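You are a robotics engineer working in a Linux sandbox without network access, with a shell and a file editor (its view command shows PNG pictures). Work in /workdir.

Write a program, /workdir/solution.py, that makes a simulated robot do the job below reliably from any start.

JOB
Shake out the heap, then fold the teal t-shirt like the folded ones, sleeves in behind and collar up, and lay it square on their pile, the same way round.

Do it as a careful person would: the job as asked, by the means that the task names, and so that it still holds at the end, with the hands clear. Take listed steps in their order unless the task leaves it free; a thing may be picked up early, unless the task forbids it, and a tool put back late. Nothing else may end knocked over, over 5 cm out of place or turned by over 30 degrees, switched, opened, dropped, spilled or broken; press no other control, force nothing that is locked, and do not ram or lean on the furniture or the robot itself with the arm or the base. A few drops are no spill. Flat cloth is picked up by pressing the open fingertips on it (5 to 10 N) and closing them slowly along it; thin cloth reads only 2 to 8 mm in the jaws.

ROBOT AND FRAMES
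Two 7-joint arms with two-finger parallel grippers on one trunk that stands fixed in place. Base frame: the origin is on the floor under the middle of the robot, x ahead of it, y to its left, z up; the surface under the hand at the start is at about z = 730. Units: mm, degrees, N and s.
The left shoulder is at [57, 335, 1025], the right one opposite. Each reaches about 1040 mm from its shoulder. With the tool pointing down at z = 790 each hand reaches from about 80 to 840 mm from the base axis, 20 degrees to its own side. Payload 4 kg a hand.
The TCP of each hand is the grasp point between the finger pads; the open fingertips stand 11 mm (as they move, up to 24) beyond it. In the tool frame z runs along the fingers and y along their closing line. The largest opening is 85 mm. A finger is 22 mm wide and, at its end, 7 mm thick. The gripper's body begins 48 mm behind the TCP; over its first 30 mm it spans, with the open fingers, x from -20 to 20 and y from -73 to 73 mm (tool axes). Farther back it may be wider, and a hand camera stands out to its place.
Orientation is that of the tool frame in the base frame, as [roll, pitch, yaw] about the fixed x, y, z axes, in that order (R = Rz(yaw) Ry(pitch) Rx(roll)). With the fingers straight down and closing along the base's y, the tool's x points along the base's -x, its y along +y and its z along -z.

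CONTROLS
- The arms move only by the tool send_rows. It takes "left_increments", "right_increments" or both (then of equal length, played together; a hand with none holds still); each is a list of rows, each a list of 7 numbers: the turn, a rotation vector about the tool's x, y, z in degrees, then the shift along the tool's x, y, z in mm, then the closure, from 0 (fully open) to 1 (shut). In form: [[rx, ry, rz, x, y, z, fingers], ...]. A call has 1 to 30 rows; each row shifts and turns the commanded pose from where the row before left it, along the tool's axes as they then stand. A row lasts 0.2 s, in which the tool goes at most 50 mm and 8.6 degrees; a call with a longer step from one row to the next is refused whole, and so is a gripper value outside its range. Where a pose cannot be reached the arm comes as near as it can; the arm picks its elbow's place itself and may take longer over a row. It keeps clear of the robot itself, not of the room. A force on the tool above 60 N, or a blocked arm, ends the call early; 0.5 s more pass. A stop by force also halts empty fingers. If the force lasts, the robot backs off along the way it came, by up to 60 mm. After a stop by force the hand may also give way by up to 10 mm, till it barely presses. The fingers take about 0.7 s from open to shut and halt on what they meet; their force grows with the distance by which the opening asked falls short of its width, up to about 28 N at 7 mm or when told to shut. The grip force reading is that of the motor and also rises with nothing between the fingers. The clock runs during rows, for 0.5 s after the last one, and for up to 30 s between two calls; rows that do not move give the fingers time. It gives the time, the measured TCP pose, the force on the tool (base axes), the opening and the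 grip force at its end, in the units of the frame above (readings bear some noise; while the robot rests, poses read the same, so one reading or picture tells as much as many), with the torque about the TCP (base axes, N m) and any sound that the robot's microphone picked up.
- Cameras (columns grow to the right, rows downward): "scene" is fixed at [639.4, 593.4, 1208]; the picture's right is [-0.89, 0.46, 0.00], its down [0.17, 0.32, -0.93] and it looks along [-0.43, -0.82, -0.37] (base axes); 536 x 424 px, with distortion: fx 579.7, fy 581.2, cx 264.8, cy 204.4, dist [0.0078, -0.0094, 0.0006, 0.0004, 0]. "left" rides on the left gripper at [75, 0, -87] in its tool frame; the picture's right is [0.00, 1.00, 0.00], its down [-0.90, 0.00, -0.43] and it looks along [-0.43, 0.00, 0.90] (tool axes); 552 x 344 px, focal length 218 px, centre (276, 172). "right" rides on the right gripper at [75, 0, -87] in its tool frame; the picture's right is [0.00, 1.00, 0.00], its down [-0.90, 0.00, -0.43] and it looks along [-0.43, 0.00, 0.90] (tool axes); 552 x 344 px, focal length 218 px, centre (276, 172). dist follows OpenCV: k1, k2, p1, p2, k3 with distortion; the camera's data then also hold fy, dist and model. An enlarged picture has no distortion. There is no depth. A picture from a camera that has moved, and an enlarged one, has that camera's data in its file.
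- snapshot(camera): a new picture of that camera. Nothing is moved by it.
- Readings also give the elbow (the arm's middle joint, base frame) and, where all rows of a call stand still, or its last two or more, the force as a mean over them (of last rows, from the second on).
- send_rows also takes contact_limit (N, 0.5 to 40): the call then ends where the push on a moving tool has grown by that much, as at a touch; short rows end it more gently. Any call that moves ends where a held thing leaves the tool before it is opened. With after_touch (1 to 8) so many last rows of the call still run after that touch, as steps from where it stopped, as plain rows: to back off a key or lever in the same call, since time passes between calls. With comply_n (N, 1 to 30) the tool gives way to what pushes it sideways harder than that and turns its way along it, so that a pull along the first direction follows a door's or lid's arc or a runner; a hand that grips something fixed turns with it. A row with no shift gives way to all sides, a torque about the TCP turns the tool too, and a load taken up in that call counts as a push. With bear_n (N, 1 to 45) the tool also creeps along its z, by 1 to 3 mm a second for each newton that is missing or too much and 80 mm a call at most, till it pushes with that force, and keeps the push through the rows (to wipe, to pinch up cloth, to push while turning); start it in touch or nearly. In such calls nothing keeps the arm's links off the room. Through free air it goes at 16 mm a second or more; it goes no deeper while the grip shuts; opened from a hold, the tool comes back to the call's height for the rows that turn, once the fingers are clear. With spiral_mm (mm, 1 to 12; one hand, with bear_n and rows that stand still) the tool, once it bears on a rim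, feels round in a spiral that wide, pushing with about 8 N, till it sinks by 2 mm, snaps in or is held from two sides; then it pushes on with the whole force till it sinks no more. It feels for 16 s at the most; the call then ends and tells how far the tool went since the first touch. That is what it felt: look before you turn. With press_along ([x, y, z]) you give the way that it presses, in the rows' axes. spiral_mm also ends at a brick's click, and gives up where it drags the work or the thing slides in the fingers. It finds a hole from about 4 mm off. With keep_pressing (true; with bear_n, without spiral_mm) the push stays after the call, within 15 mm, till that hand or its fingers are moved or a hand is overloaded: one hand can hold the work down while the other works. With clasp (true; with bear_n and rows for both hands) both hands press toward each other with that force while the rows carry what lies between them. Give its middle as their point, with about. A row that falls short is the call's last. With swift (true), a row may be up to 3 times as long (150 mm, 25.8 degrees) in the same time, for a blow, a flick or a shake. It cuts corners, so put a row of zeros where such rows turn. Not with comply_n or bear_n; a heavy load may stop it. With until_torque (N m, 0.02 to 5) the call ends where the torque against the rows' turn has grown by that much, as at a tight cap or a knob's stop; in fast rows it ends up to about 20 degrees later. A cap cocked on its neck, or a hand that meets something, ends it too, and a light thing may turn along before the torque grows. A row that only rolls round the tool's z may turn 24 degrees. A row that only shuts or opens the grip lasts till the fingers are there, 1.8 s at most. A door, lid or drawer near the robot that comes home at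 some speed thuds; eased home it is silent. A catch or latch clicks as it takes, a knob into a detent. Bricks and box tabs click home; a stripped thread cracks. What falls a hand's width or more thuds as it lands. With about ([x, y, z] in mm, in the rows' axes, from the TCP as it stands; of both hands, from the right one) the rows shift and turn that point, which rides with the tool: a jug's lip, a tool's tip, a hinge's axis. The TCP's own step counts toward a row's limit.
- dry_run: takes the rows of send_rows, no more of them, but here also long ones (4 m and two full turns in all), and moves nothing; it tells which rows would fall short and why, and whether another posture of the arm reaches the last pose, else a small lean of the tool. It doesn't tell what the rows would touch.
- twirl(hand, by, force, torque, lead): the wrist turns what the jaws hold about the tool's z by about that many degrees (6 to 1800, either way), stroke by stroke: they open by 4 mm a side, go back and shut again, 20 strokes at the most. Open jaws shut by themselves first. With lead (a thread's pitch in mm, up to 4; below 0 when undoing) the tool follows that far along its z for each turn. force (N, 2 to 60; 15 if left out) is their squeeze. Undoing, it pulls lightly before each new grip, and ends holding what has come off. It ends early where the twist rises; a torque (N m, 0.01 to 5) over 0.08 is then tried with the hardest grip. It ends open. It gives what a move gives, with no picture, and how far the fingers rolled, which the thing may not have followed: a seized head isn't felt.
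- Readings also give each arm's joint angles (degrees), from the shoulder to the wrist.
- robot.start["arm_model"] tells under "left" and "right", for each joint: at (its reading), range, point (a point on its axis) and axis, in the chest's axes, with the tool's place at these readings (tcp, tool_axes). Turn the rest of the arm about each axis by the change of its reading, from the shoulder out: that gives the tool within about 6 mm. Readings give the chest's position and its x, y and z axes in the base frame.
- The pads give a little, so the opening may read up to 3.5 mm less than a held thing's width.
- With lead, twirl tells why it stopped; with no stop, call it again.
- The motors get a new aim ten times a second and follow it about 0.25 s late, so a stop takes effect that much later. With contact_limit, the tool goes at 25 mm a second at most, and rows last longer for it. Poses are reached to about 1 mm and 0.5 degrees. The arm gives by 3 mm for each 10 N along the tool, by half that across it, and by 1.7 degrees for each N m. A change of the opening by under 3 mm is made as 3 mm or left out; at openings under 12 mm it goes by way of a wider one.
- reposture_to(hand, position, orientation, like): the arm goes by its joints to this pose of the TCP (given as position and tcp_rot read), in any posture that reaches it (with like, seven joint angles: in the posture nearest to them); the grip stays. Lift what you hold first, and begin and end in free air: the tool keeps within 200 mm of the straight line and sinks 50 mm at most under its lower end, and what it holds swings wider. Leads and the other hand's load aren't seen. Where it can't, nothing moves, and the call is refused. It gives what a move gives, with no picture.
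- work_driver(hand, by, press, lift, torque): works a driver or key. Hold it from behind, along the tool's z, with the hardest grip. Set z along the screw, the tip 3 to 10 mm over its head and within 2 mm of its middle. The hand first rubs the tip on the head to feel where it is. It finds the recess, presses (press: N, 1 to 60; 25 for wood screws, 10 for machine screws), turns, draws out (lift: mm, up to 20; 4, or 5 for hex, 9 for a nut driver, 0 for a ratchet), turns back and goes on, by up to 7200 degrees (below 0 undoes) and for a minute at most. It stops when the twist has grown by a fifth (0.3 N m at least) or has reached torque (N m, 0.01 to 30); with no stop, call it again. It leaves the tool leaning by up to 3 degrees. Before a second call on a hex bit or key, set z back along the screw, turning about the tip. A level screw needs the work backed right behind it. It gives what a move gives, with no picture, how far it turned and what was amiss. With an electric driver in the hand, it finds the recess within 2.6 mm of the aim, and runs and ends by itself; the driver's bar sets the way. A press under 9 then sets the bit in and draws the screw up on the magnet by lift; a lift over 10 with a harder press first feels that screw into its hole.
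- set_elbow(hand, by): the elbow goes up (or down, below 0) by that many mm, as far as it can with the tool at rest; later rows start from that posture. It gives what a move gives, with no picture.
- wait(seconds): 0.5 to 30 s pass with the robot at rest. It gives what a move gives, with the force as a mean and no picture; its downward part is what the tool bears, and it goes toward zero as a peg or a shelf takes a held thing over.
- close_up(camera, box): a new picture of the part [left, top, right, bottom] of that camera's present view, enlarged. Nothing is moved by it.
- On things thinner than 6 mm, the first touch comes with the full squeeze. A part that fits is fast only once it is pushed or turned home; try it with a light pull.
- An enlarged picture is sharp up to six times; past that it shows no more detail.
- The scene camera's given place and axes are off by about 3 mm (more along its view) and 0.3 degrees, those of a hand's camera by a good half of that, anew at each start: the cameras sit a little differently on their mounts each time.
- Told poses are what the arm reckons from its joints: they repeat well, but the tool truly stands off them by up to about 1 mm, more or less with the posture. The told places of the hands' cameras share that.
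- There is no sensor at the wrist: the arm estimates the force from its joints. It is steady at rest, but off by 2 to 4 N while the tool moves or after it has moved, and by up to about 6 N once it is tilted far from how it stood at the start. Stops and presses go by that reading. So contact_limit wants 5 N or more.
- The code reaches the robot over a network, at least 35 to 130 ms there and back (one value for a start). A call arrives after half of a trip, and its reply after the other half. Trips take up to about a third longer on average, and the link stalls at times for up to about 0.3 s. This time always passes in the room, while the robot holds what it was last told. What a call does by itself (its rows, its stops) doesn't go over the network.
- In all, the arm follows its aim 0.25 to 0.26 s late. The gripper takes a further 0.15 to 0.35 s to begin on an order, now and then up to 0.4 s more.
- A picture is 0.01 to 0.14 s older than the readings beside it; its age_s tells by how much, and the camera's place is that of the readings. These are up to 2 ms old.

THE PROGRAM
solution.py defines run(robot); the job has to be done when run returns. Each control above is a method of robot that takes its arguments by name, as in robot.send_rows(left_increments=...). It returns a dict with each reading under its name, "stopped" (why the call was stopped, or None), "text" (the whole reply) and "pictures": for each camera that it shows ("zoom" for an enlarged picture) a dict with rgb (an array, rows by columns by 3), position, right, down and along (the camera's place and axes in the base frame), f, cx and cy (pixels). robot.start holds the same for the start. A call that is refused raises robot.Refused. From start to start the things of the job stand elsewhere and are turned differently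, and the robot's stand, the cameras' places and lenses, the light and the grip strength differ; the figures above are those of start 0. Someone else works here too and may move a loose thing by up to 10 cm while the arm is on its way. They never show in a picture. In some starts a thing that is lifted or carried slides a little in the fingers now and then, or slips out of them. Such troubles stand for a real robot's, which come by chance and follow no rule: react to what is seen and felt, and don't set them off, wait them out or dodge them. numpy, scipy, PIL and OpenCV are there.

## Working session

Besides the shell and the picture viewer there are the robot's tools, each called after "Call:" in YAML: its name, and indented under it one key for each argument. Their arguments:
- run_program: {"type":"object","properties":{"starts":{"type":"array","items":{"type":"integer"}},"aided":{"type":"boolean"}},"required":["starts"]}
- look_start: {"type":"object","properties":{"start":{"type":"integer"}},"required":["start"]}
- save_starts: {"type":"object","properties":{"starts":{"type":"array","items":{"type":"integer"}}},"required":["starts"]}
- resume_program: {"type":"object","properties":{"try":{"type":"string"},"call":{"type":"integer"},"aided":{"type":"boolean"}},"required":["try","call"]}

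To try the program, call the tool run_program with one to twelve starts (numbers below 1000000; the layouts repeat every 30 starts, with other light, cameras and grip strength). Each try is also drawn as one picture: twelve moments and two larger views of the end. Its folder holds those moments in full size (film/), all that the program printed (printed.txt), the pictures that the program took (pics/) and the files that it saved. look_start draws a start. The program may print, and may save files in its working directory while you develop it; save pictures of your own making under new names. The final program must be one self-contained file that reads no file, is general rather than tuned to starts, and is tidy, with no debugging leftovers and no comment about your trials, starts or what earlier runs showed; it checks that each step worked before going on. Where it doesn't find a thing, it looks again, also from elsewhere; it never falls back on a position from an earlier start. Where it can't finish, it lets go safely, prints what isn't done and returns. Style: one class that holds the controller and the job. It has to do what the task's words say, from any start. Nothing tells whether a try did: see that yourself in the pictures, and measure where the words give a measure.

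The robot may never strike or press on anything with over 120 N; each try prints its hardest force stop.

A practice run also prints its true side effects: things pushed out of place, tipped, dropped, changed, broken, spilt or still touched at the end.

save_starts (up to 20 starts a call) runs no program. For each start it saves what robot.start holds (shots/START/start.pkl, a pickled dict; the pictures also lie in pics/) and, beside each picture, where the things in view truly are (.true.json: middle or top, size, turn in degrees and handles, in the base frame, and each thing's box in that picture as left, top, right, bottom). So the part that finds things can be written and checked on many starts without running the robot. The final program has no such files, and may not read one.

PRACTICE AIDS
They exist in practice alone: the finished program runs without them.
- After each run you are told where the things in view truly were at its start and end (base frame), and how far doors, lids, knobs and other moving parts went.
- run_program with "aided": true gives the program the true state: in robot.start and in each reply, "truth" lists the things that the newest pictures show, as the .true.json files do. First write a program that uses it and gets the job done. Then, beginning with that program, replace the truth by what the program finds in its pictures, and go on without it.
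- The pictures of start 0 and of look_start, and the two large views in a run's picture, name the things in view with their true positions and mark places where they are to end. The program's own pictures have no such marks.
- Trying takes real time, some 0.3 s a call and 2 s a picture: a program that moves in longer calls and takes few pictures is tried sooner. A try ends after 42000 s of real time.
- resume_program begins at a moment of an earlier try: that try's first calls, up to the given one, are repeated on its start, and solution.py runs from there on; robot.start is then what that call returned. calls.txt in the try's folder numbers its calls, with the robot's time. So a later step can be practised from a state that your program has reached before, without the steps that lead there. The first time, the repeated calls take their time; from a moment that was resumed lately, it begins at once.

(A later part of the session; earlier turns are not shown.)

```bash
cd /workdir; cat sim/cloth.py; cat sim/free.py; cat sim/x1.py; cat sim/x2.py; cat sim/piles.json
```

```text
import numpy as np, cv2
from scipy.spatial import Delaunay
from jit import Jit
# flat pattern: u sideways, v toward the collar, origin on the axis at armpit height
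HALF=[(0,-360),(230,-360),(230,0),(279,-7),(345,116),(174,222),(136,250),(84,268),(70,282),(40,264),(0,258)]
def outline(half=HALF):
    h=np.array(half,float); return np.vstack([h,h[-2:0:-1]*[-1,1]])
def mesh(d=20,half=HALF):
    o=outline(half); pts=[]
    for a,b in zip(o,np.roll(o,-1,0)):
        n=max(1,round(np.linalg.norm(b-a)/d)); pts+=[a+(b-a)*k/n for k in range(n)]
    nb=len(pts); c=o.astype('f4'); rs=np.random.RandomState(1)
    for r,v in enumerate(np.arange(-400,320,d*.866)):
        for u in np.arange(-400+r%2*d/2,400,d):
            if cv2.pointPolygonTest(c,(u,v),True)>d*.55: pts.append(np.array([u,v])+rs.randn(2)*1.5)
    P=np.array(pts)
    for it in range(3):
        T=Delaunay(P).simplices; T=T[[cv2.pointPolygonTest(c,tuple(P[t].mean(0)),True)>1 for t in T]]
        if it<2:
            S=np.zeros_like(P); N=np.zeros(len(P))
            for i in range(3):
                for k in (1,2): np.add.at(S,T[:,i],P[T[:,(i+k)%3]]); np.add.at(N,T[:,i],1)
            P[nb:]+=0.4*((S/N[:,None])[nb:]-P[nb:])
    a,b=P[T[:,1]]-P[T[:,0]],P[T[:,2]]-P[T[:,0]]; f=a[:,0]*b[:,1]-a[:,1]*b[:,0]<0; T[f]=T[f][:,::-1]
    return P,T,nb
def spread(items,n):
    rs=np.random.RandomState(0); left=list(rs.permutation(len(items))); out=[]
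    while left:
        used=np.zeros(n,bool); rest=[]
        for k in left:
            if used[items[k]].any(): rest.append(k)
            else: used[items[k]]=True; out.append(k)
        left=rest
    return np.array(out)
SOLVE='''
        k=c<<2
        a=CI[k]; b=CI[k+1]; e=CI[k+2]; f=CI[k+3]; w=CW[c]; n=CN[c]
        r=P[a]*X(w)+P[b]*Y(w)+P[e]*Z(w)+P[f]*W(w)
        pen=W(n)-dot(r,n)
        if pen>0:
            n=n*vec(1,1,1,0)
            t=r-(Q[a]*X(w)+Q[b]*Y(w)+Q[e]*Z(w)+Q[f]*W(w))
            vn=dot(t,n); t=t-n*vn
            pen=min(pen,max(min(pen*0.06,0.12)-vn,0.0))
            d=n*pen-t*min(0.8,G[3]*pen/sqrt(dot(t,t)+1e-14))
            w=CM[c]
            P[a]+=d*X(w); P[b]+=d*Y(w); P[e]+=d*Z(w); P[f]+=d*W(w)
'''
ADD='''
            k=nc<<2
            CI[k]=a; CI[k+1]=b; CI[k+2]=e; CI[k+3]=f; CW[nc]=w; CN[nc]=vec(X(n),Y(n),Z(n),h)
            m=w*vec(IM[a],IM[b],IM[e],IM[f]); q=m*w
            CM[nc]=m/(X(q)+Y(q)+Z(q)+W(q)+0.05)
            if nc<39000: nc+=1
'''
def grid(n,C):
    return f'''
    for i in range(4097): GS[i]=0
    for i in range({n}):
        p={C}[i]*CELL
        c=(int(X(p))+int(Y(p))*37+int(Z(p))*701)&4095
        GC[i]=c; GS[c]+=1
    for i in range(4096): GS[i+1]+=GS[i]
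    for i in range({n}):
        c=GC[i]; GS[c]-=1; GL[GS[c]]=i; GP[GS[c]]={C}[i]
'''
SRC='''
def broad():
    for i in range(NT): TC[i]=(P[TA[i]]+P[TB[i]]+P[TD[i]])*0.333333
    for i in range(NE): EC[i]=(P[EA[i]]+P[EB[i]])*0.5
    for i in range(NV): PB[i]=P[i]
'''+grid('NT','TC')+'''
    n=0
    for i in range(NV):
        x=P[i]; p=x*CELL; c0=int(X(p))+int(Y(p))*37+int(Z(p))*701
        for o in range(27):
            c=(c0+OFF[o])&4095
            for k in range(GS[c],GS[c+1]):
                d=GP[k]-x; dd=dot(d,d)
                if dd<RT2:
                    t=GL[k]; d=TC0[t]-P0[i]
                    if dd<0.6*dot(d,d) and dot(d,d)>320.0 and n<59000:
                        VA[n]=i; VB[n]=t; n+=1
    N[0]=n
'''+grid('NE','EC')+'''
    n=0
    for i in range(NE):
        x=EC[i]; p=x*CELL; c0=int(X(p))+int(Y(p))*37+int(Z(p))*701
        for o in range(14):
            c=(c0+OFF[o])&4095
            for k in range(GS[c],GS[c+1]):
                d=GP[k]-x; dd=dot(d,d)
                if dd<RE2:
                    t=GL[k]; d=EC0[t]-EC0[i]
                    if dd<0.6*dot(d,d) and dot(d,d)>700.0 and n<159000 and (o>0 or t>i):
                        u=P[EB[i]]-P[EA[i]]; v=P[EB[t]]-P[EA[t]]; r=P[EA[i]]-P[EA[t]]
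                        aa=dot(u,u); bb=dot(u,v); cc=dot(v,v); ur=dot(u,r); vr=dot(v,r)
                        s=min(max((bb*vr-cc*ur)/(aa*cc-bb*bb+1.0),0.0),1.0)
                        z=min(max((bb*s+vr)/cc,0.0),1.0); s=min(max((bb*z-ur)/aa,0.0),1.0)
                        d=r+u*s-v*z
                        if dot(d,d)<RD2:
                            UA[n]=i; UB[n]=t; n+=1
    N[1]=n
def narrow():
    nc=0
    h=H
    N[9]+=1; now=N[9]
    for i in range(N[0]):
        a=VA[i]; t=VB[i]; b=TA[t]; e=TB[t]; f=TD[t]
        u=P[e]-P[b]; v=P[f]-P[b]; r=P[a]-P[b]; fn=cross(u,v); nn=1.0/(dot(fn,fn)+1e-3); q=cross(fn,r)*nn
        s=dot(q,v); z=-dot(q,u); ins=0
        if s<-0.35 or z<-0.35 or s+z>1.35: continue
        if s<0.0:
            s=0.0; z=min(max(dot(r,v)/dot(v,v),0.0),1.0)
        elif z<0.0:
            z=0.0; s=min(max(dot(r,u)/dot(u,u),0.0),1.0)
        elif s+z>1.0:
            q=v-u; z=min(max(dot(r-u,q)/dot(q,q),0.0),1.0); s=1.0-z
        else: ins=1
        n=r-u*s-v*z; d=dot(n,n)
        if d<(H+1.3)*(H+1.3):
            n=n/sqrt(d+1e-9); sg=1; k=a*NT+t
            if dot(n,fn)<0.0: sg=-1
            if ins==1 and MV[k]*sg==1-now:
                sg=-sg; n=-n
            MV[k]=now*sg; w=vec(1,s+z-1.0,-s,-z)
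'''+ADD+'''
    h=HE
    for i in range(N[1]):
        a=EA[UA[i]]; b=EB[UA[i]]; e=EA[UB[i]]; f=EB[UB[i]]
        u=P[b]-P[a]; v=P[f]-P[e]; r=P[a]-P[e]
        aa=dot(u,u); bb=dot(u,v); cc=dot(v,v); ur=dot(u,r); vr=dot(v,r); den=aa*cc-bb*bb+1.0
        s=(bb*vr-cc*ur)/den; z=(bb*s+vr)/cc
        if s<0.0 or s>1.0 or z<0.0 or z>1.0 or den<0.01*aa*cc: continue
        n=r+u*s-v*z; d=dot(n,n)
        if d<(HE+0.9)*(HE+0.9):
            fn=cross(u,v); fn=fn/sqrt(dot(fn,fn)); sg=1; k=UA[i]*NE+UB[i]
            if UA[i]>UB[i]: k=UB[i]*NE+UA[i]
            if dot(n,fn)<0.0: sg=-1
            if ME[k]*sg==1-now: sg=-sg
            ME[k]=now*sg; n=fn*float(sg); w=vec(1.0-s,s,z-1.0,-z)
'''+ADD+'''
    N[2]=nc
def normals():
    for i in range(NV): NR[i]=vec(0,0,0,0)
    for i in range(NT):
        a=TA[i]; b=TB[i]; c=TD[i]; n=cross(P[b]-P[a],P[c]-P[a]); NR[a]+=n; NR[b]+=n; NR[c]+=n
    for i in range(NV): NR[i]=NR[i]/sqrt(dot(NR[i],NR[i])+1e-6)
def step():
  for it in range(N[3]):
    for i in range(NE):
        a=EA[i]; b=EB[i]; d=(D[a]-D[b])*G[4]; D[a]-=d; D[b]+=d
    for i in range(NV):
        v=D[i]; n=NR[i]; vn=dot(v,n)
        Q[i]=P[i]; P[i]+=v*G[0]-n*(vn*(G[1]+G[2]*abs(vn)))+GV[0]
    for i in range(N[4]):
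        a=PI[i]; P[a]=Q[a]+PD[i]
    for i in range(NB):
        k=i<<2
        a=BI[k]; b=BI[k+1]; e=BI[k+2]; f=BI[k+3]; w=BW[i]
        r=P[a]*X(w)+P[b]*Y(w)+P[e]*Z(w)+P[f]*W(w)
        w=BM[i]
        P[a]-=r*X(w); P[b]-=r*Y(w); P[e]-=r*Z(w); P[f]-=r*W(w)
    for i in range(NE):
        a=EA[i]; b=EB[i]; w=EW[i]; d=P[a]-P[b]
        s=1.0-X(w)/sqrt(dot(d,d)+1e-6)
        d=d*max(s,s*G[7])
        P[a]-=d*Y(w); P[b]+=d*Z(w)
    for c in range(N[2]):'''+SOLVE+'''
    for k in range(N[5]):
        c0=CA[k]; u=CB[k]; rr=CR[k]; iu=1.0/dot(u,u)
        for i in range(NV):
            r=P[i]-c0; r=r-u*min(max(dot(r,u)*iu,0.0),1.0); dd=dot(r,r)
            if dd<rr*rr: P[i]+=r*(IM[i]*min(rr/sqrt(dd+1.0)-1.0,0.03))
    far=vec(0,0,0,0); fast=far
    for i in range(NV):
        p=P[i]
        if Z(p)<40.0 and IM[i]>0.0:
            r=p-GV[1]; a1=dot(r,GV[2]); a2=dot(r,GV[3])
            q=max(vec(abs(a1),abs(a2),Z(p),0)-GV[4],0.0); dd=dot(q,q)
            if dd<225.0:
                dd=sqrt(dd)+1e-4; pen=15.0-dd
                n=(GV[2]*(X(q)*a1/(abs(a1)+1e-6))+GV[3]*(Y(q)*a2/(abs(a2)+1e-6))+vec(0,0,Z(q)+1e-4,0))/dd
                t=p-Q[i]; t=t-n*dot(t,n)
                p=p+n*pen-t*min(1.0,G[6]*pen/sqrt(dot(t,t)+1e-14))
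            pen=2.0-Z(p)
            if pen>0.0:
                t=(p-Q[i])*vec(1,1,0,0)
                p=p+vec(0,0,pen,0)-t*min(1.0,G[5]*pen/sqrt(dot(t,t)+1e-14))
        p=max(p,GV[5]); P[i]=p; D[i]=p-Q[i]
        far=max(far,abs(p-PB[i])); fast=max(fast,abs(D[i]))
    GV[6]=far; GV[7]=fast
def raster():
    for i in range(N[6]*N[7]): ZB[i]=0.0; ID[i]=-1
    for t in range(N[8]):
        a=RV[RA[t]]; b=RV[RB[t]]; c=RV[RC[t]]
        if Z(a)<=0.0 or Z(b)<=0.0 or Z(c)<=0.0: continue
        lo=max(min(min(a,b),c),0.0); hi=min(max(max(a,b),c),vec(float(N[6]-1),float(N[7]-1),0,0))
        ar=Z(cross(b-a,c-a))
        if abs(ar)<1e-6: continue
        ar=1.0/ar; xs=vec(X(a),X(b),X(c),0); ys=vec(Y(a),Y(b),Y(c),0); zs=vec(Z(a),Z(b),Z(c),0)
        for y in range(int(Y(lo)),int(Y(hi))+1):
            for x in range(int(X(lo)),int(X(hi))+1):
                w=cross(xs-float(x),ys-float(y))*ar
                if (less(w,-1e-4)&7)==0:
                    z=dot(w,zs); k=y*N[6]+x
                    if z>ZB[k]: ZB[k]=z; ID[k]=t; BY[k]=w*zs/z
'''
class Cloth:
    DT=0.00075; Z0=np.array([500,0,730.])
    def __init__(s,bend=17.,mu=0.5,mu_table=0.45,mu_pile=0.6,k=900.,half=HALF):
        s.uv,s.T,s.nb=mesh(20,half); uv,T=s.uv,s.T; nv=len(uv); ed={}
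        for t in T:
            for i in range(3): ed.setdefault(tuple(sorted((t[i],t[(i+1)%3]))),[]).append(t[(i+2)%3])
        E=np.array(list(ed)); s.E=E=E[spread(E,nv)]
        B=np.array([[*e,*o] for e,o in ed.items() if len(o)==2]); s.B=B=B[spread(B,nv)]
        cr=lambda a,b:np.abs(a[:,0]*b[:,1]-a[:,1]*b[:,0]); cot=lambda a,b:(a*b).sum(1)/cr(a,b)
        x0,x1,x2,x3=uv[B.T]; e=x1-x0
        c1,c2,c3,c4=cot(e,x2-x0),cot(e,x3-x0),cot(-e,x2-x1),cot(-e,x3-x1); A=(cr(e,x2-x0)+cr(e,x3-x0))/2
        K=np.stack([c3+c4,c1+c2,-c1-c3,-c2-c4],1)/np.sqrt(A)[:,None]
        area=cr(uv[T[:,1]]-uv[T[:,0]],uv[T[:,2]]-uv[T[:,0]]).sum()/2; s.area=area
        z=(uv[:,0]*.8+uv[:,1]*.6)**2/2; K*=np.sqrt(area/((K*z[B]).sum(1)**2).sum())
        s.m=0.15/nv; s.K=K; s.kb=0.15*9810/area*bend**3*s.DT**2/s.m; s.k=k; s.ae=s.m/(k*s.DT**2)
        s.L=np.linalg.norm(uv[E[:,0]]-uv[E[:,1]],axis=1)
        s.j=j=Jit(128<<20); j.consts=dict(NV=nv,NT=len(T),NE=len(E),NB=len(B),H=4.0,HE=2.6,CELL=1/25.,RT2=21.**2,RE2=25.**2,RD2=8.5**2)
        def arr(names,kind,n):
            for m in names.split(): setattr(s,m,j.array(m,kind,n))
        arr('P Q D P0 PB NR PD','v',nv); arr('IM','f',nv); arr('PI','i',nv); arr('TC TC0','v',len(T)); arr('TA TB TD','i',len(T))
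        arr('EC EC0 EW GP','v',len(E)); arr('EA EB GC GL','i',len(E)); arr('BI','i',4*len(B)); arr('BW BM','v',len(B)); arr('GS','i',4100); arr('OFF N','i',32)
        arr('VA VB','i',60000); arr('VS G','f',60000); arr('UA UB CI','i',160000); arr('MV','i',nv*len(T)); arr('ME','i',len(E)**2); s.N[9]=5; arr('CW CN CM','v',40000); arr('GV CA CB','v',16); arr('CR','f',16)
        arr('RV','v',9000); arr('RA RB RC','i',12000); arr('ZB','f',800000); arr('ID','i',800000); arr('BY','v',800000)
        s.P0[:,:2]=uv; s.TA[:],s.TB[:],s.TD[:]=T.T; s.EA[:],s.EB[:]=E.T; s.BI[:]=B.ravel(); s.BW[:]=K
        s.TC0[:]=s.P0[T].mean(1); s.EC0[:]=s.P0[E].mean(1)
        off=sorted(a+37*b+701*c for a in(-1,0,1) for b in(-1,0,1) for c in(-1,0,1)); s.OFF[:27]=off[13:]+off[:13]
        dt=s.DT; s.G[:8]=[1-0.8*dt,2.5*dt,1.5e-3,mu,0.012,mu_table,mu_pile,0.25]; s.GV[0]=[0,0,-9810*dt*dt,0]; s.GV[5]=[-1e4,-497,-1e4,0]
        s.f=j.compile(SRC); s.pin([]); s.set_pile([5000,0],0); s.count=0
    def set_pile(s,c,yaw):
        a=np.radians(yaw); s.GV[1]=[c[0]-500,c[1],0,0]; s.GV[2]=[np.cos(a),np.sin(a),0,0]; s.GV[3]=[-np.sin(a),np.cos(a),0,0]; s.GV[4]=[175-13,138-13,23,0]
    @property
    def x(s): return s.P[:,:3]+s.Z0
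    def set(s,x): s.P[:,:3]=x-s.Z0; s.D[:]=0; s.f['broad']()
    def pin(s,idx):
        s.IM[:]=1; s.IM[idx]=0; s.N[4]=len(idx); s.PI[:len(idx)]=idx; s.PD[:]=0; s.idx=np.array(idx,int)
        w=s.IM[s.E]; s.EW[:,0]=s.L; s.EW[:,1:3]=w/(w.sum(1)+s.ae)[:,None]
        m=s.K*s.IM[s.B]; s.BM[:]=m/((m*s.K).sum(1)+1/s.kb)[:,None]
    def advance(s,steps,target=None):
        f=s.f
        if target is not None: s.PD[:len(s.idx),:3]=(target-s.Z0-s.P[s.idx,:3])/steps
        s.N[3]=3; f['normals']()
        for _ in range(steps//3):
            if s.GV[6].max()>3.5: f['broad'](); s.count+=1
            f['narrow'](); f['step']()
        return s.GV[7].max()/s.DT
    def force(s,idx):
        x=s.P[:,:3]; d=x[s.E[:,1]]-x[s.E[:,0]]; l=np.linalg.norm(d,axis=1); t=(s.k*np.maximum(l-s.L,0)/l)[:,None]*d/1000
        m=np.zeros(len(x)); m[idx]=1
        return (t*(m[s.E[:,0]]-m[s.E[:,1]])[:,None]).sum(0)
    def raster(s,V,T,cam,w,h):
        d=V-cam['position']; z=d@cam['along']; zz=np.where(z>8,z,np.inf)
        s.RV[:len(V),:3]=np.stack([cam['cx']+cam['f']*(d@cam['right'])/zz-.5,cam['cy']+cam['f']*(d@cam['down'])/zz-.5,1/zz],1)
        n=len(T); s.RA[:n],s.RB[:n],s.RC[:n]=T.T; s.N[6:9]=w,h,n; s.f['raster']()
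        return s.ID[:w*h].reshape(h,w),s.BY[:w*h,:3].reshape(h,w,3),s.ZB[:w*h].reshape(h,w)
# cloth experiments with free-flying grippers (no arm limits)
from robot import *
exec(open('/workdir/src/a_base.py').read())
class Free(Robot):
    def scene(s,skip=None):
        c=s.c; V=[c.x]; col=[]
        for h in HANDS:
            p,R=s.p[h],s.R[h]; w=s.w[h]/2; e=ext(s.w[h])
            for k in(-1,1): V.append(box(p,R,(-11,11),(k*w,k*(w+7)),(e-70,e))); col.append((30,30,30))
            V.append(box(p,R,(-25,25),(-35,35),(-140,-46))); col.append((60,60,60))
        return np.vstack(V),np.vstack([c.T]+[BOX+len(c.uv)+8*i for i in range(len(col))]),np.array(col,float)
    def frame(s):
        im=s.view([1500,-500,1600],[480,150,780],400,320,220); cv2.putText(im,f'{s.t:.1f}',(2,12),0,.4,(0,255,255),1); s.film.append(im)
    def top(s): return s.view([480,150,2300],[500,150,730],620,480,300)
    def run(s,f,T):
        "f(t) -> list of (x,y,z,yaw,tx,ty) for both hands"
        for t in np.linspace(0,1,int(T/TICK)):
            s.tick({h:(np.array(q[:3],float),(Rot.from_rotvec([q[5],-q[4],0],degrees=True)*Rot.from_euler('xz',[180,q[3]],degrees=True)).as_matrix()) for h,q in zip(HANDS,f(t))})
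    def go(s,Q,T,ease=True):
        A=s.Q; Q=np.array(Q,float); s.run(lambda t:A+(Q-A)*((1-np.cos(np.pi*t))/2 if ease else t),T); s.Q=Q
    def pinch(s,pts,yaw,jaw=45,floor=730):
        s.Q=np.array([[*p,floor+27,yaw,0,0] for p in pts],float)
        for h,q in zip(HANDS,s.Q): s.p[h]=q[:3].copy(); s.w[h]=jaw; s.g[h]=1-jaw/85; s.push[h]=8; s.tried[h]=False
        s.go(s.Q,.06)
        for w in np.linspace(jaw,0,8):
            for h in HANDS: s.g[h]=1-w/85
            s.go(s.Q,.1)
        for h in HANDS: s.push[h]=0
    def release(s):
        s.go(s.Q,.3)
        for h in HANDS: s.g[h]=.5
        s.go(s.Q,.4); s.go(s.Q+[0,0,150,0,0,0],.5)
        for h in HANDS: s.p[h]=np.array([0,0,1500.])
        s.wait(1)
    def at(s,u,v): return s.where(np.array([u,v],float))[:2]
    def fold(s,P,T,h=.6,jaw=45,tilt=0,zend=45,time=2.):
        P,T=np.array(P),np.array(T); d=unit(T[0]-P[0]); s.pinch(P,heading(d)+90,jaw); y=s.Q[0,3]
        f=lambda t:[[*(p+(q-p)*(1-np.cos(np.pi*t))/2),757+(zend-27)*t+np.sin(np.pi*t)*h*np.linalg.norm(q-p)/2,y,*(-d*tilt*t)] for p,q in zip(P,T)]
        s.run(f,time); s.Q=np.array(f(1)); s.release()
def strip(n,collar=90,**kw):
    r=Free(n,heap=False,out=None,**kw); r.lay_flat(np.array([430,-110-40*np.sign(-collar)]),collar,False)
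    for sg in(1,-1):
        a,b=r.at(sg*220,-345),r.at(sg*322,108); x2=430+np.sign(a[0]-430)*143; m=lambda p:np.array([2*x2-p[0],p[1]])
        r.fold([a,b],[m(a),m(b)],jaw=36)
    return r
def sheet(ims,name,cols):
    ims=ims+[ims[0]*0]*(-len(ims)%cols); cv2.imwrite(name,np.vstack([np.hstack(ims[i:i+cols]) for i in range(0,len(ims),cols)]))
import sys, numpy as np, cv2
from robot import *
exec(open('/workdir/src/a_base.py').read())
class X(ShirtFolder):
    def at(s,u,v): return s.robot.where(np.array([u,v],float))[:2]
    def two(s,a,b,end_dir):
        pass
    def lay(s,pl,pr,x0,x1,depth,yc,span,stretch=0):
        d=heading(pl-pr); tgt=lambda x:{LEFT:np.array([x,yc+span/2]),RIGHT:np.array([x,yc-span/2])}
        stops=[{LEFT:(pl,d),RIGHT:(pr,d)}]+[{h:(p,90.) for h,p in tgt(x).items()} for x in(x0,x1)]
        off=s.choose_yaws(stops)
        s.pinch({h:(p,y+off[h]) for h,(p,y) in stops[0].items()})
        s.glide({h:s.pose(h,z=TABLE+150) for h in HANDS},400)
        s.glide({h:s.pose(h,p,TABLE+depth+70,90+off[h]) for h,p in tgt(x0).items()},450)
        s.glide({},rows=2)
        s.glide({h:s.pose(h,p,TABLE+TOUCH+15) for h,p in tgt(x1).items()},350)
        s.release(); s.glide({h:s.look_pose(h) for h in HANDS}); s.send()
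    def fold(s,a,b,ta,tb,height=0.6,speed=300):
        L,R=(0,1) if a[1]>b[1] else (1,0); P=[a,b]; T=[ta,tb]
        st={LEFT:(P[L],T[L]),RIGHT:(P[R],T[R])}; y=heading(ta-a)+90
        off=s.choose_yaws([{h:(v[k],y) for h,v in st.items()} for k in(0,1)])
        s.pinch({h:(v[0],y+off[h]) for h,v in st.items()})
        for t in np.linspace(0,np.pi,7)[1:]:
            s.glide({h:s.pose(h,p+(q-p)*(1-np.cos(t))/2,TABLE+TOUCH+20*t/np.pi+np.sin(t)*height*np.linalg.norm(q-p)/2) for h,(p,q) in st.items()},speed,ease=False)
        s.release(); s.glide({h:s.look_pose(h) for h in HANDS}); s.send()
n=int(sys.argv[1]); kw=eval(sys.argv[2]) if len(sys.argv)>2 else {}
r=Robot(n,heap=False,out=1,**kw); col=90 if n%2 else -90
r.lay_flat(np.array([500,-110-40*np.sign(-col)]),col,True); s=X(r)
s.glide({h:s.look_pose(h) for h in HANDS}); s.send(); r.film=[]
tops=[]; top=lambda:tops.append(r.view([480,50,2300],[500,50,730],900,640,480))
sg=1 if s.at(100,0)[0]>s.at(-100,0)[0] else -1
a,b=s.at(sg*139,-345),s.at(sg*139,232); pl,pr=(a,b) if a[1]>b[1] else (b,a)
s.lay(pl,pr,790,280,484,-95,577+8); top()
a,b=s.at(-sg*212,-342),s.at(-sg*315,108); x2=280+276
mir=lambda p:np.array([2*x2-p[0],p[1]])
s.fold(a,b,mir(a),mir(b)); top()
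hy=s.at(0,-360)[1]; cy=s.at(70,282)[1]; d=np.sign(cy-hy); fy=cy-d*350
a=np.array([280+28,hy+d*18+d*.01*0]); b=np.array([x2-28,hy+d*18+(-1 if d<0 else 1)*-.01])
mir=lambda p:np.array([p[0],2*fy-p[1]])
s.fold(a,b,mir(a),mir(b),0.55); top()
near,far=np.array([280+30,fy+d*20]),np.array([x2-30,fy+d*20]); pl,pr=(near,far) if d<0 else (far,near)
u=toward(r.pile[2]); v=across(u); c=r.pile[:2]; hw=108; ln=heading(pl-pr)
tgt=lambda k:{LEFT:c+u*k+v*hw,RIGHT:c+u*k-v*hw}; fin=90+r.pile[2]; ln=fin+wrap(ln-fin)
stops=[{LEFT:(pl,ln),RIGHT:(pr,ln)}]+[{h:(p,fin) for h,p in tgt(k).items()} for k in(170,-160)]
off=s.choose_yaws(stops); print(off,stops[0])
s.pinch({h:(p,y+off[h]) for h,(p,y) in stops[0].items()})
s.glide({h:s.pose(h,s.aim[h][:2]+[0,d*100],TABLE+400) for h in HANDS},350)
m0=(s.aim[LEFT][:2]+s.aim[RIGHT][:2])/2; m1=c+u*185
for t in np.linspace(0,1,9)[1:]:
    e=(1-np.cos(np.pi*t))/2; a=ln+(fin-ln)*e; m=m0+(m1-m0)*e
    s.glide({h:s.pose(h,m+k*hw*toward(a),TABLE+400+20*min(1,3*t),a+off[h]) for h,k in((LEFT,1),(RIGHT,-1))},500,ease=False)
s.glide({},rows=4)
s.glide({h:s.pose(h,p,768+TOUCH+15) for h,p in tgt(-160).items()},250)
s.release(); s.glide({h:s.look_pose(h) for h in HANDS}); s.send(); top()
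print(r.judge()); r.save_film(f'../tmp/f{n}.png'); cv2.imwrite(f'../tmp/g{n}.png',np.vstack([np.hstack(tops[:2]),np.hstack(tops[2:])]))
from free import *
ims=[]
for b in eval(sys.argv[1]):
    r=strip(1,cloth=dict(bend=b)); ims.append(r.top())
    cy=r.at(70,282)[1]; fy=cy-356; P=[r.at(115,245),r.at(-115,245)]
    r.fold(P,[[p[0],2*fy-p[1]+8] for p in P],.5,jaw=36,tilt=45,zend=55,time=2.5); ims.append(r.top()); x0=r.c.x.copy(); edge=x0[:,1].max()
    u=toward(r.pile[2]); v=across(u); c=r.pile[:2]
    for lift in (70,160,240):
        r.c.set(x0); r.pinch([[430+108,edge-20],[430-108,edge-20]],0,jaw=40)
        r.go(r.Q+[0,0,lift,0,0,0],.8)
        K=np.array([[430,edge-20,0],[520,20,-10],[620,150,15],[*(c+u*170-v*110),55],[*(c+u*50-v*10),85],[*(c-u*60),90+r.pile[2]],[*(c-u*160),90+r.pile[2]]]); Z=np.array([lift,lift,lift,lift,lift,min(lift,130),55])+757
        from scipy.interpolate import PchipInterpolator as PI
        L=np.r_[0,np.cumsum(np.linalg.norm(np.diff(K[:,:2],axis=0),axis=1))]; F=PI(L/L[-1],np.c_[K,Z])
        def f(t):
            x,y,a,z=F(t); return [[*(np.array([x,y])+k*108*toward(a)),z,a,0,0] for k in(1,-1)]
        r.run(f,4.5); r.Q=np.array(f(1)); r.release(); ims.append(r.top()); print(b,lift,r.judge())
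sheet(ims,f'../tmp/g{sys.argv[2]}.png',5)
{"0": [466.0, 400.0, 4.0], "1": [446.0, 415.0, 4.0], "2": [512.0, 457.0, -5.0], "3": [389.0, 443.0, 1.0], "4": [419.0, 481.0, -1.0], "5": [476.0, 394.0, -18.0], "6": [457.0, 441.0, 14.0], "7": [463.0, 459.0, -13.0], "8": [425.0, 383.0, 5.0], "10": [474.0, 523.0, 22.0], "11": [459.0, 427.0, 1.0], "12": [477.0, 464.0, -3.0], "13": [432.0, 460.0, 7.0], "14": [507.0, 475.0, 20.0], "15": [494.0, 388.0, 2.0], "16": [430.0, 422.0, 8.0], "17": [458.0, 455.0, 15.0], "18": [506.0, 417.0, 20.0], "19": [406.0, 495.0, 4.0], "20": [516.0, 516.0, 20.0], "21": [462.0, 501.0, -6.0], "22": [475.0, 404.0, -12.0], "23": [457.0, 446.0, -11.0], "24": [469.0, 419.0, -14.0], "25": [513.0, 521.0, -8.0], "26": [474.0, 443.0, -15.0], "27": [491.0, 498.0, -1.0], "28": [464.0, 526.0, 10.0], "29": [474.0, 487.0, 17.0]}
```

```bash
cd /workdir; cat e3.py; cat kin.py; cat tile.py; cat vis.py; ls runs/006_start0 runs/006_start0/pics; cat runs/006_start0/calls.txt | head -70; cat shots/0/pics/*.true.json | head -80
```

```text
class Exp(Core):
    def closing_yaw(self, hand, p, direction):
        az = self.azimuth(hand, p)
        if self.least_lean(hand, np.array([*p[:2], TABLE + 60])) > 0:
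            return az
        yaw = np.degrees(np.arctan2(direction[1], direction[0])) + 90
        return az + (yaw - az + 90) % 180 - 90

    def pinch(self, hand, p, direction, width, force, clear=120):
        yaw = self.closing_yaw(hand, p, direction)
        g = 1 - width / 85
        lean = self.least_lean(hand, np.array([*p[:2], TABLE + 60]))
        here = self.position(hand)
        path = [self.pose(hand, [*p[:2], TABLE + clear + 60], yaw, lean, grip=g), self.pose(hand, [*p[:2], TABLE + 50], yaw, lean, grip=g)]
        self.move(**{hand: path}, tag='above')
        self.move(**{hand: self.pose(hand, [*p[:2], TABLE + (32 if width < 70 else 22)], yaw, lean)}, speed=100, tag='near')
        q = self.aim[hand].copy()
        q[:3] = self.position(hand)
        self.play({hand: np.array([q] * 4)}, bear_n=force)
        self.log('pressed')
        q[:3] = self.position(hand)
        s = np.array([q] * 8)
        s[:, 6] = np.minimum(1, np.linspace(g, 1 + (1 - g) / 7, 9)[1:])
        self.play({hand: s}, bear_n=force)
        self.log('closed')

    def job(self):
        v = int(abs(self.state['left_position'][0]) * 10) % 3
        width = (85, 60, 40)[v]
        print('variant', v, width)
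        R, L = 'right', 'left'
        self.move(left=self.pose(L, [420, 180, 1200], 'arm', 20), right=self.pose(R, [420, -180, 1200], 'arm', 20))
        pics = [self.picture(h) for h in HANDS]
        mask = self.silhouette(pics, TABLE + 10)
        pts = self.grid[mask]
        c = pts.mean(0)
        tip = pts[np.argmax(np.linalg.norm(pts - c, axis=1))]
        d = (tip - c) / np.linalg.norm(tip - c)
        p = pts[np.linalg.norm(pts - tip, axis=1) < 55].mean(0)
        self.dump('heap', pics[0], mask, [p])
        side = self.pose(L, [470, 520, 1080], 'arm', 15, -50)
        self.move(left=side)
        A = np.array([540.0, 110.0])
        B = np.array([380.0, -390.0])
        u = (A - B) / np.linalg.norm(A - B)
        for it in range(3):
            self.pinch(R, p, [-d[1], d[0]], width, 8)
            self.move(right=[self.pose(R, [*p, 900]), self.pose(R, [*A, 1350], 'arm'), self.pose(R, [*A, 1640], 'arm')], left=side, speed=400, tag='lift')
            q = self.aim[R]
            s = np.array([q] * 8)
            s[:, 1] += [-60, -60, 30, 30, -60, -60, 0, 0]
            s[:, 2] += [-50, -50, 0, 0, -50, -50, 0, 0]
            self.play({R: s}, swift=True)
            self.log('shaken')
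            pic = self.picture(L)
            self.picture('scene')
            print('   truth hang', self.truth)
            low = min(k[2] for k in self.truth['own_corners'] + self.truth['corners'])
            length = 1640 - low
            z0 = min(1640, TABLE + length + 20)
            z1 = max(TABLE + 100, z0 - 470)
            print('length', length)
            self.move(right=[self.pose(R, [*A, z0], 'arm'), self.pose(R, [*B, z1], 'arm')],
                      left=self.pose(L, [450, 230, 1150], 'arm', 20, -10), speed=300, tag='lay')
            pic = self.picture(L)
            mask = self.silhouette([pic], TABLE + 5)
            pts = self.grid[mask]
            tip = pts[np.argmax(pts @ u)]
            p = pts[np.linalg.norm(pts - tip, axis=1) < 55].mean(0)
            d = u
            self.dump('laid', pic, mask, [p])
            if it == 2 or (it == 1 and length > 780):
                break
            self.move(right=self.pose(R, grip=0.3), left=side, tag='release')
        self.pinch(L, p, [-d[1], d[0]], width, 8)
        span = length - 90
        self.move(left=[self.pose(L, [*p, 900]), self.pose(L, [560, span - 340, 1350], 'arm')],
                  right=[self.pose(R), self.pose(R, [560, -340, 1350], 'arm')], speed=350, tag='both up')
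        self.move(right=self.pose(R, [560, -420, 1350]), speed=100, options=dict(contact_limit=6), tag='stretch')
        self.picture('scene')
        print('   truth span', np.linalg.norm(self.position(L) - self.position(R)), self.truth)
        yl, yr = self.position(L)[1] - 8, self.position(R)[1] + 8
        self.move(left=[self.pose(L, [800, yl, 1290], 'arm'), self.pose(L, [260, yl, 830], 0)],
                  right=[self.pose(R, [800, yr, 1290], 'arm'), self.pose(R, [260, yr, 830], 0)], speed=300, tag='lay both')
        self.move(left=self.pose(L, grip=0.3), right=self.pose(R, grip=0.3), tag='open')
        self.move(left=self.pose(L, [480, 150, 1330], 'arm', 25, grip=0), right=self.pose(R, [480, -150, 1330], 'arm', 25, grip=0))
        pics = [self.picture(h) for h in HANDS]
        self.dump('diag', pics[0], self.silhouette(pics, TABLE + 5))
        for box in ([138, 20, 414, 192], [200, 60, 338, 146]):
            self.robot.close_up(camera=R, box=box)


def run(robot):
    Exp(robot).job()
import numpy as np, pickle
from scipy.spatial.transform import Rotation as Rot
M=pickle.load(open('/workdir/shots/0/start.pkl','rb'))['arm_model']
CH=np.array([0,0,1024.8])
def rodr(a,t):
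    K=np.array([[0,-a[2],a[1]],[a[2],0,-a[0]],[-a[1],a[0],0]])
    return np.eye(3)+np.sin(t)*K+(1-np.cos(t))*K@K
class Arm:
    def __init__(s,h):
        m=M[h]; s.h=h
        s.at=np.array(m['at']); s.rng=np.array(m['range']); s.pt=np.array(m['point'])+CH
        s.ax=np.array(m['axis']); s.ax/=np.linalg.norm(s.ax,axis=1)[:,None]
        s.tcp=np.array(m['tcp'])+CH; s.R=Rot.from_matrix(np.array(m['tool_axes']).T).as_matrix()
    def fk(s,q):
        R=np.eye(3); t=np.zeros(3); P=[];A=[]
        for i in range(7):
            p=R@s.pt[i]+t; a=R@s.ax[i]; P.append(p);A.append(a)
            D=rodr(a,np.radians(q[i]-s.at[i])); R=D@R; t=D@(t-p)+p
        return R@s.tcp+t, R@s.R, np.array(P), np.array(A)
    def jac(s,q):
        p,R,P,A=s.fk(q)
        return p,R,P,np.vstack([np.cross(A,p-P).T/300,A.T])
    def ik(s,q,pt,Rt,it=30,qref=None,k=0.0):
        q=np.array(q,float)
        for n in range(it):
            p,R,P,J=s.jac(q)
            e=np.r_[(pt-p)/300,Rot.from_matrix(Rt@R.T).as_rotvec()]
            free=np.ones(7,bool)
            for _ in range(3):
                Jf=J*free
                Ji=Jf.T@np.linalg.inv(Jf@Jf.T+1e-4*np.eye(6))
                dq=Ji@e
                if qref is not None and n<it-4: dq+=(np.eye(7)-Ji@Jf)@(k*np.radians(qref-q)*free)
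                dq=np.degrees(dq); dq*=min(1,10/max(1e-9,np.abs(dq).max()))
                bad=((q+dq<s.rng[:,0])&(q<=s.rng[:,0]+1e-6))|((q+dq>s.rng[:,1])&(q>=s.rng[:,1]-1e-6))
                if not bad.any(): break
                free&=~bad
            q=np.clip(q+dq,s.rng[:,0],s.rng[:,1])
            if qref is None and np.abs(e).max()<1e-4: break
        p,R,P,A=s.fk(q)
        return q,np.linalg.norm(pt-p),np.degrees(np.linalg.norm(Rot.from_matrix(Rt@R.T).as_rotvec())),P
if __name__=='__main__':
    for i in range(30):
        s=pickle.load(open(f'/workdir/shots/{i}/start.pkl','rb'))
        a=Arm('right'); p,R,P,A=a.fk(s['right_joint angles'])
        print(i,s['right_joint angles'],s['right_position'],np.round(p-s['right_position'],1),s['right_elbow'],s['left_joint angles'][6])
import sys, cv2, numpy as np, os
def tile(files, out, cols=3, w=None):
    ims=[]
    for f in files:
        im=cv2.imread(f) if isinstance(f,str) else f
        if w: im=cv2.resize(im,(w,int(im.shape[0]*w/im.shape[1])),interpolation=cv2.INTER_AREA if w<im.shape[1] else cv2.INTER_CUBIC)
        im=im.copy()
        if isinstance(f,str): cv2.putText(im,'/'.join(f.split('/')[-3::2]),(4,14),0,0.45,(0,255,255),1)
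        ims.append(im)
    H=max(i.shape[0] for i in ims); W=max(i.shape[1] for i in ims)
    rows=(len(ims)+cols-1)//cols
    o=np.zeros((rows*H,cols*W,3),np.uint8)
    for k,im in enumerate(ims):
        o[k//cols*H:k//cols*H+im.shape[0],k%cols*W:k%cols*W+im.shape[1]]=im
    cv2.imwrite(out,o)
if __name__=='__main__':
    tile(sys.argv[4:],sys.argv[1],int(sys.argv[2]),int(sys.argv[3]) or None)
import json, cv2, numpy as np
def load(p):
    d=json.load(open(p.replace('.png','.json')))
    d={k:(np.array(v) if isinstance(v,list) else v) for k,v in d.items()}
    d['rgb']=cv2.imread(p)[:,:,::-1].copy()
    return d
def proj(c,P):
    d=np.asarray(P,float)-c['position']
    z=d@c['along']
    return np.stack([c['cx']+c['f']*(d@c['right'])/z, c['cy']+c.get('fy',c['f'])*(d@c['down'])/z],-1), z
def hit(c,uv,z):
    uv=np.asarray(uv,float)
    r=c['along']+((uv[...,0]-c['cx'])/c['f'])[...,None]*c['right']+((uv[...,1]-c['cy'])/c.get('fy',c['f']))[...,None]*c['down']
    return c['position']+r*((z-c['position'][2])/r[...,2])[...,None]
def rect(c,z=730,x=(50,1200),y=(-700,950),s=2.0,grid=True):
    X,Y=np.meshgrid(np.arange(x[1],x[0],-s),np.arange(y[1],y[0],-s),indexing='ij')
    uv,d=proj(c,np.stack([X,Y,np.full_like(X,z)],-1))
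    uv[d<=0]=-10
    im=cv2.remap(c['rgb'][:,:,::-1],(uv[...,0]-.5).astype('f4'),(uv[...,1]-.5).astype('f4'),cv2.INTER_LINEAR)
    if grid:
        for v in range(-1000,1300,100):
            r=int((x[1]-v)/s); q=int((y[1]-v)/s)
            if 0<=r<im.shape[0]: im[r,::4]=(255,255,0); cv2.putText(im,str(v),(0,r),0,0.35,(0,255,255),1)
            if 0<=q<im.shape[1]: im[::4,q]=(255,255,0); cv2.putText(im,str(v),(q,10),0,0.35,(0,255,255),1)
    return im
runs/006_start0:
calls.txt
dbg_01_heap.png
dbg_02_laid.png
dbg_03_laid.png
dbg_04_laid.png
dbg_05_diag.png
film
film.png
pics
printed.txt
solution.py

runs/006_start0/pics:
000_left.json
000_left.png
000_right.json
000_right.png
000_scene.json
000_scene.png
002_left.json
002_left.png
003_right.json
003_right.png
015_left.json
015_left.png
016_scene.json
016_scene.png
019_left.json
019_left.png
030_left.json
030_left.png
031_scene.json
031_scene.png
034_left.json
034_left.png
045_left.json
045_left.png
046_scene.json
046_scene.png
048_left.json
048_left.png
058_scene.json
058_scene.png
063_left.json
063_left.png
064_right.json
064_right.png
065_zoom.json
065_zoom.png
066_zoom.json
066_zoom.png
1 3.5 s send_rows
2 3.6 s snapshot
3 3.7 s snapshot
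4 6.5 s send_rows
5 8.9 s send_rows
6 10.1 s send_rows
7 11.6 s send_rows
8 25.4 s send_rows
9 29.7 s send_rows
10 32.4 s send_rows
11 32.5 s snapshot
12 32.7 s snapshot
13 37.7 s send_rows
14 37.9 s snapshot
15 39.6 s send_rows
16 42.0 s send_rows
17 43.2 s send_rows
18 44.7 s send_rows
19 53.5 s send_rows
20 57.1 s send_rows
21 59.8 s send_rows
22 59.9 s snapshot
23 60.0 s snapshot
24 65.3 s send_rows
25 65.4 s snapshot
26 67.9 s send_rows
27 70.5 s send_rows
28 72.5 s send_rows
29 74.0 s send_rows
30 79.4 s send_rows
31 83.4 s send_rows
32 86.8 s send_rows
33 87.0 s snapshot
34 87.1 s snapshot
35 91.8 s send_rows
36 91.9 s snapshot
37 94.6 s send_rows
38 95.9 s send_rows
39 97.3 s send_rows
40 106.7 s send_rows
41 110.7 s send_rows
42 114.5 s send_rows
43 114.6 s snapshot
44 121.9 s send_rows
45 123.0 s send_rows
46 125.7 s send_rows
47 125.8 s snapshot
48 126.0 s snapshot
49 126.3 s close_up
50 126.4 s close_up
{"time_s": 0.0, "things": [{"name": "teal t-shirt", "centre": [446.0, 8.0, 774.0], "corners": [[338.0, 79.0, 740.0], [383.0, -68.0, 791.0], [536.0, -63.0, 733.0], [512.0, 153.0, 737.0]], "top_z": 874.0, "own_corners": [[540.0, 15.0, 733.0], [436.0, -11.0, 732.0], [527.0, 133.0, 742.0], [515.0, -52.0, 731.0]], "lies_open": 0.12, "neck": [337.0, 39.0, 734.0], "box": [111, 64, 258, 177]}, {"name": "folded purple t-shirt", "centre": [466.0, 400.0, 759.0], "size": [286.0, 372.0, 20.0], "yaw": -86.0, "tilt": 0, "foot_top_z": [750.0, 769.0], "box": [308, 30, 468, 207]}, {"name": "folded grey t-shirt", "centre": [482.0, 408.0, 739.0], "size": [286.0, 372.0, 20.0], "yaw": -89.0, "tilt": 0, "foot_top_z": [726.0, 752.0]}]}{"time_s": 0.0, "things": [{"name": "teal t-shirt", "centre": [446.0, 8.0, 774.0], "corners": [[338.0, 79.0, 740.0], [383.0, -68.0, 791.0], [536.0, -63.0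, 733.0], [512.0, 153.0, 737.0]], "top_z": 874.0, "own_corners": [[540.0, 15.0, 733.0], [436.0, -11.0, 732.0], [527.0, 133.0, 742.0], [515.0, -52.0, 731.0]], "lies_open": 0.12, "neck": [337.0, 39.0, 734.0], "box": [367, 14, 530, 156]}, {"name": "folded purple t-shirt", "centre": [466.0, 400.0, 759.0], "size": [286.0, 372.0, 20.0], "yaw": -86.0, "tilt": 0, "foot_top_z": [750.0, 769.0], "box": [535, 144, 552, 190]}, {"name": "folded grey t-shirt", "centre": [482.0, 408.0, 739.0], "size": [286.0, 372.0, 20.0], "yaw": -89.0, "tilt": 0, "foot_top_z": [726.0, 752.0], "box": [525, 123, 552, 193]}]}{"time_s": 0.0, "things": [{"name": "teal t-shirt", "centre": [446.0, 8.0, 774.0], "corners": [[338.0, 79.0, 740.0], [383.0, -68.0, 791.0], [536.0, -63.0, 733.0], [512.0, 153.0, 737.0]], "top_z": 874.0, "own_corners": [[540.0, 15.0, 733.0], [436.0, -11.0, 732.0], [527.0, 133.0, 742.0], [515.0, -52.0, 731.0]], "lies_open": 0.12, "neck": [337.0, 39.0, 734.0], "box": [101, 267, 292, 425]}, {"name": "folded purple t-shirt", "centre": [466.0, 400.0, 759.0], "size": [286.0, 372.0, 20.0], "yaw": -86.0, "tilt": 0, "foot_top_z": [750.0, 769.0]}, {"name": "folded grey t-shirt", "centre": [482.0, 408.0, 739.0], "size": [286.0, 372.0, 20.0], "yaw": -89.0, "tilt": 0, "foot_top_z": [726.0, 752.0]}]}
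```

View /workdir/runs/006_start0/film.png

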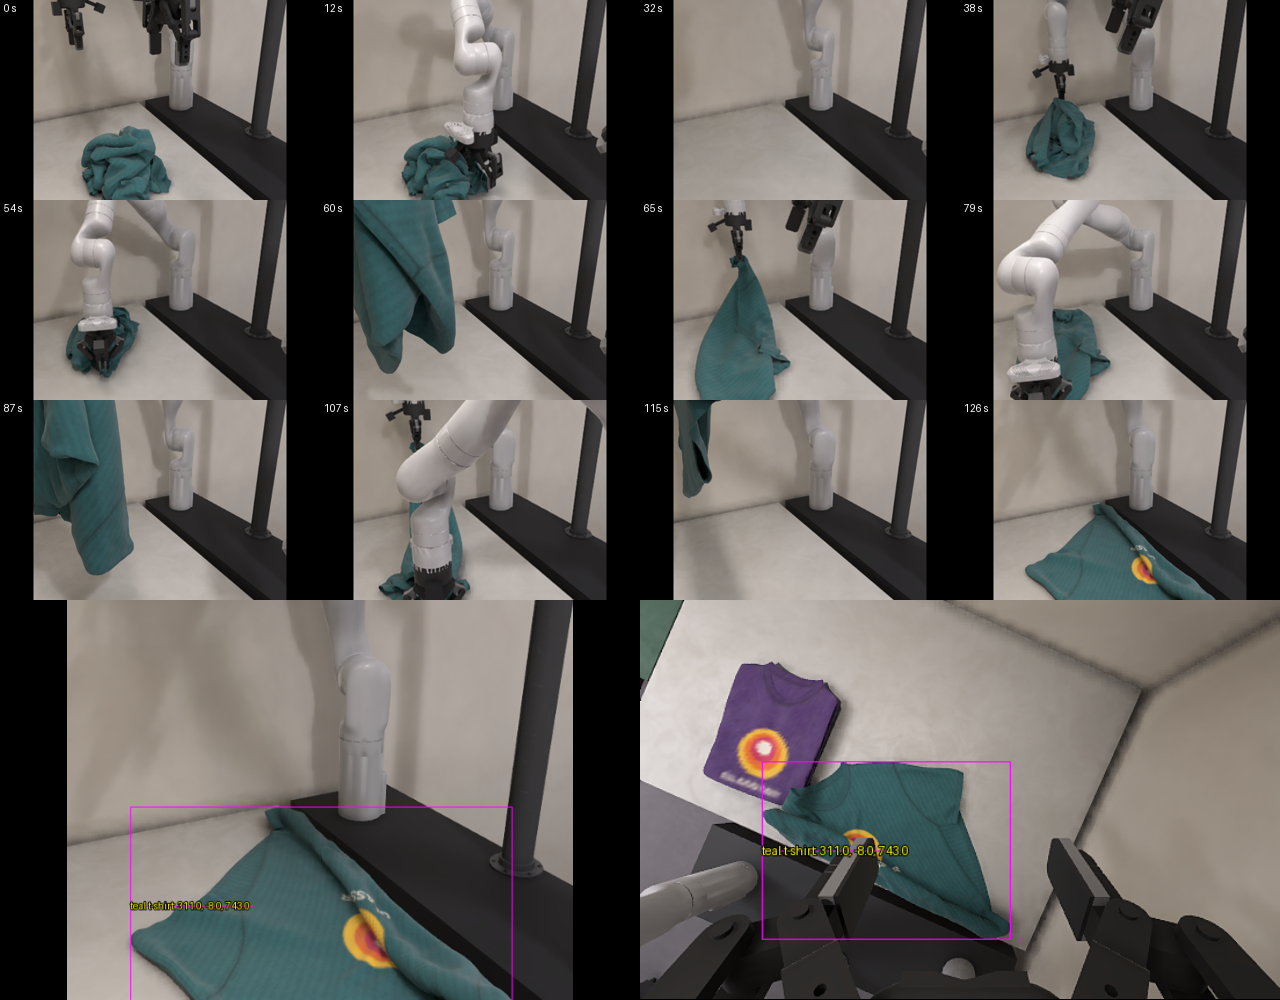

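```bash
cd /workdir; python3 tile.py tmp/a.png 3 0 runs/006_start*/dbg_*diag.png; python3 -c "
import cv2; im=cv2.imread('tmp/a.png'); print(im.shape); cv2.imwrite('tmp/a.png',cv2.resize(im,None,fx=.85,fy=.85,interpolation=cv2.INTER_AREA))"; grep -h "truth diag" runs/006_start*/printed.txt
```

```text
(1800, 1950, 3)
   truth diag [[487.0, -132.0, 732.0], [236.0, -395.0, 731.0], [576.0, -89.0, 734.0], [265.0, 241.0, 747.0]] [394.0, 241.0, 734.0] 0.5
   truth diag [[677.0, -411.0, 732.0], [580.0, -160.0, 738.0], [627.0, 279.0, 745.0], [630.0, -139.0, 731.0]] [623.0, 141.0, 732.0] 0.23
   truth diag [[301.0, 240.0, 732.0], [381.0, 38.0, 732.0], [307.0, -385.0, 731.0], [550.0, -111.0, 731.0]] [278.0, -374.0, 731.0] 0.38
   truth diag [[290.0, 298.0, 732.0], [549.0, 101.0, 739.0], [479.0, -388.0, 741.0], [394.0, -123.0, 738.0]] [215.0, -410.0, 748.0] 0.52
   truth diag [[245.0, -430.0, 732.0], [396.0, -112.0, 733.0], [298.0, 372.0, 737.0], [626.0, -141.0, 737.0]] [485.0, 195.0, 733.0] 0.54
   truth diag [[624.0, 239.0, 735.0], [588.0, -14.0, 731.0], [693.0, -315.0, 766.0], [717.0, 63.0, 735.0]] [649.0, -245.0, 732.0] 0.29
   truth diag [[296.0, 375.0, 735.0], [529.0, 47.0, 736.0], [236.0, -359.0, 731.0], [537.0, -26.0, 731.0]] [321.0, -324.0, 732.0] 0.44
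   truth diag [[289.0, -445.0, 732.0], [449.0, -145.0, 736.0], [352.0, 278.0, 771.0], [496.0, -237.0, 731.0]] [478.0, 114.0, 732.0] 0.46
   truth diag [[243.0, -410.0, 754.0], [473.0, -192.0, 731.0], [255.0, 276.0, 746.0], [262.0, -377.0, 751.0]] [345.0, -41.0, 736.0] 0.34
   truth diag [[231.0, 325.0, 735.0], [495.0, 21.0, 732.0], [234.0, -402.0, 738.0], [606.0, 24.0, 734.0]] [455.0, -317.0, 732.0] 0.49
   truth diag [[312.0, -414.0, 732.0], [517.0, -155.0, 739.0], [316.0, 311.0, 779.0], [509.0, -94.0, 733.0]] [341.0, 242.0, 732.0] 0.41
   truth diag [[549.0, -290.0, 737.0], [564.0, 16.0, 731.0], [522.0, 247.0, 731.0], [500.0, -255.0, 737.0]] [532.0, 49.0, 743.0] 0.22
```

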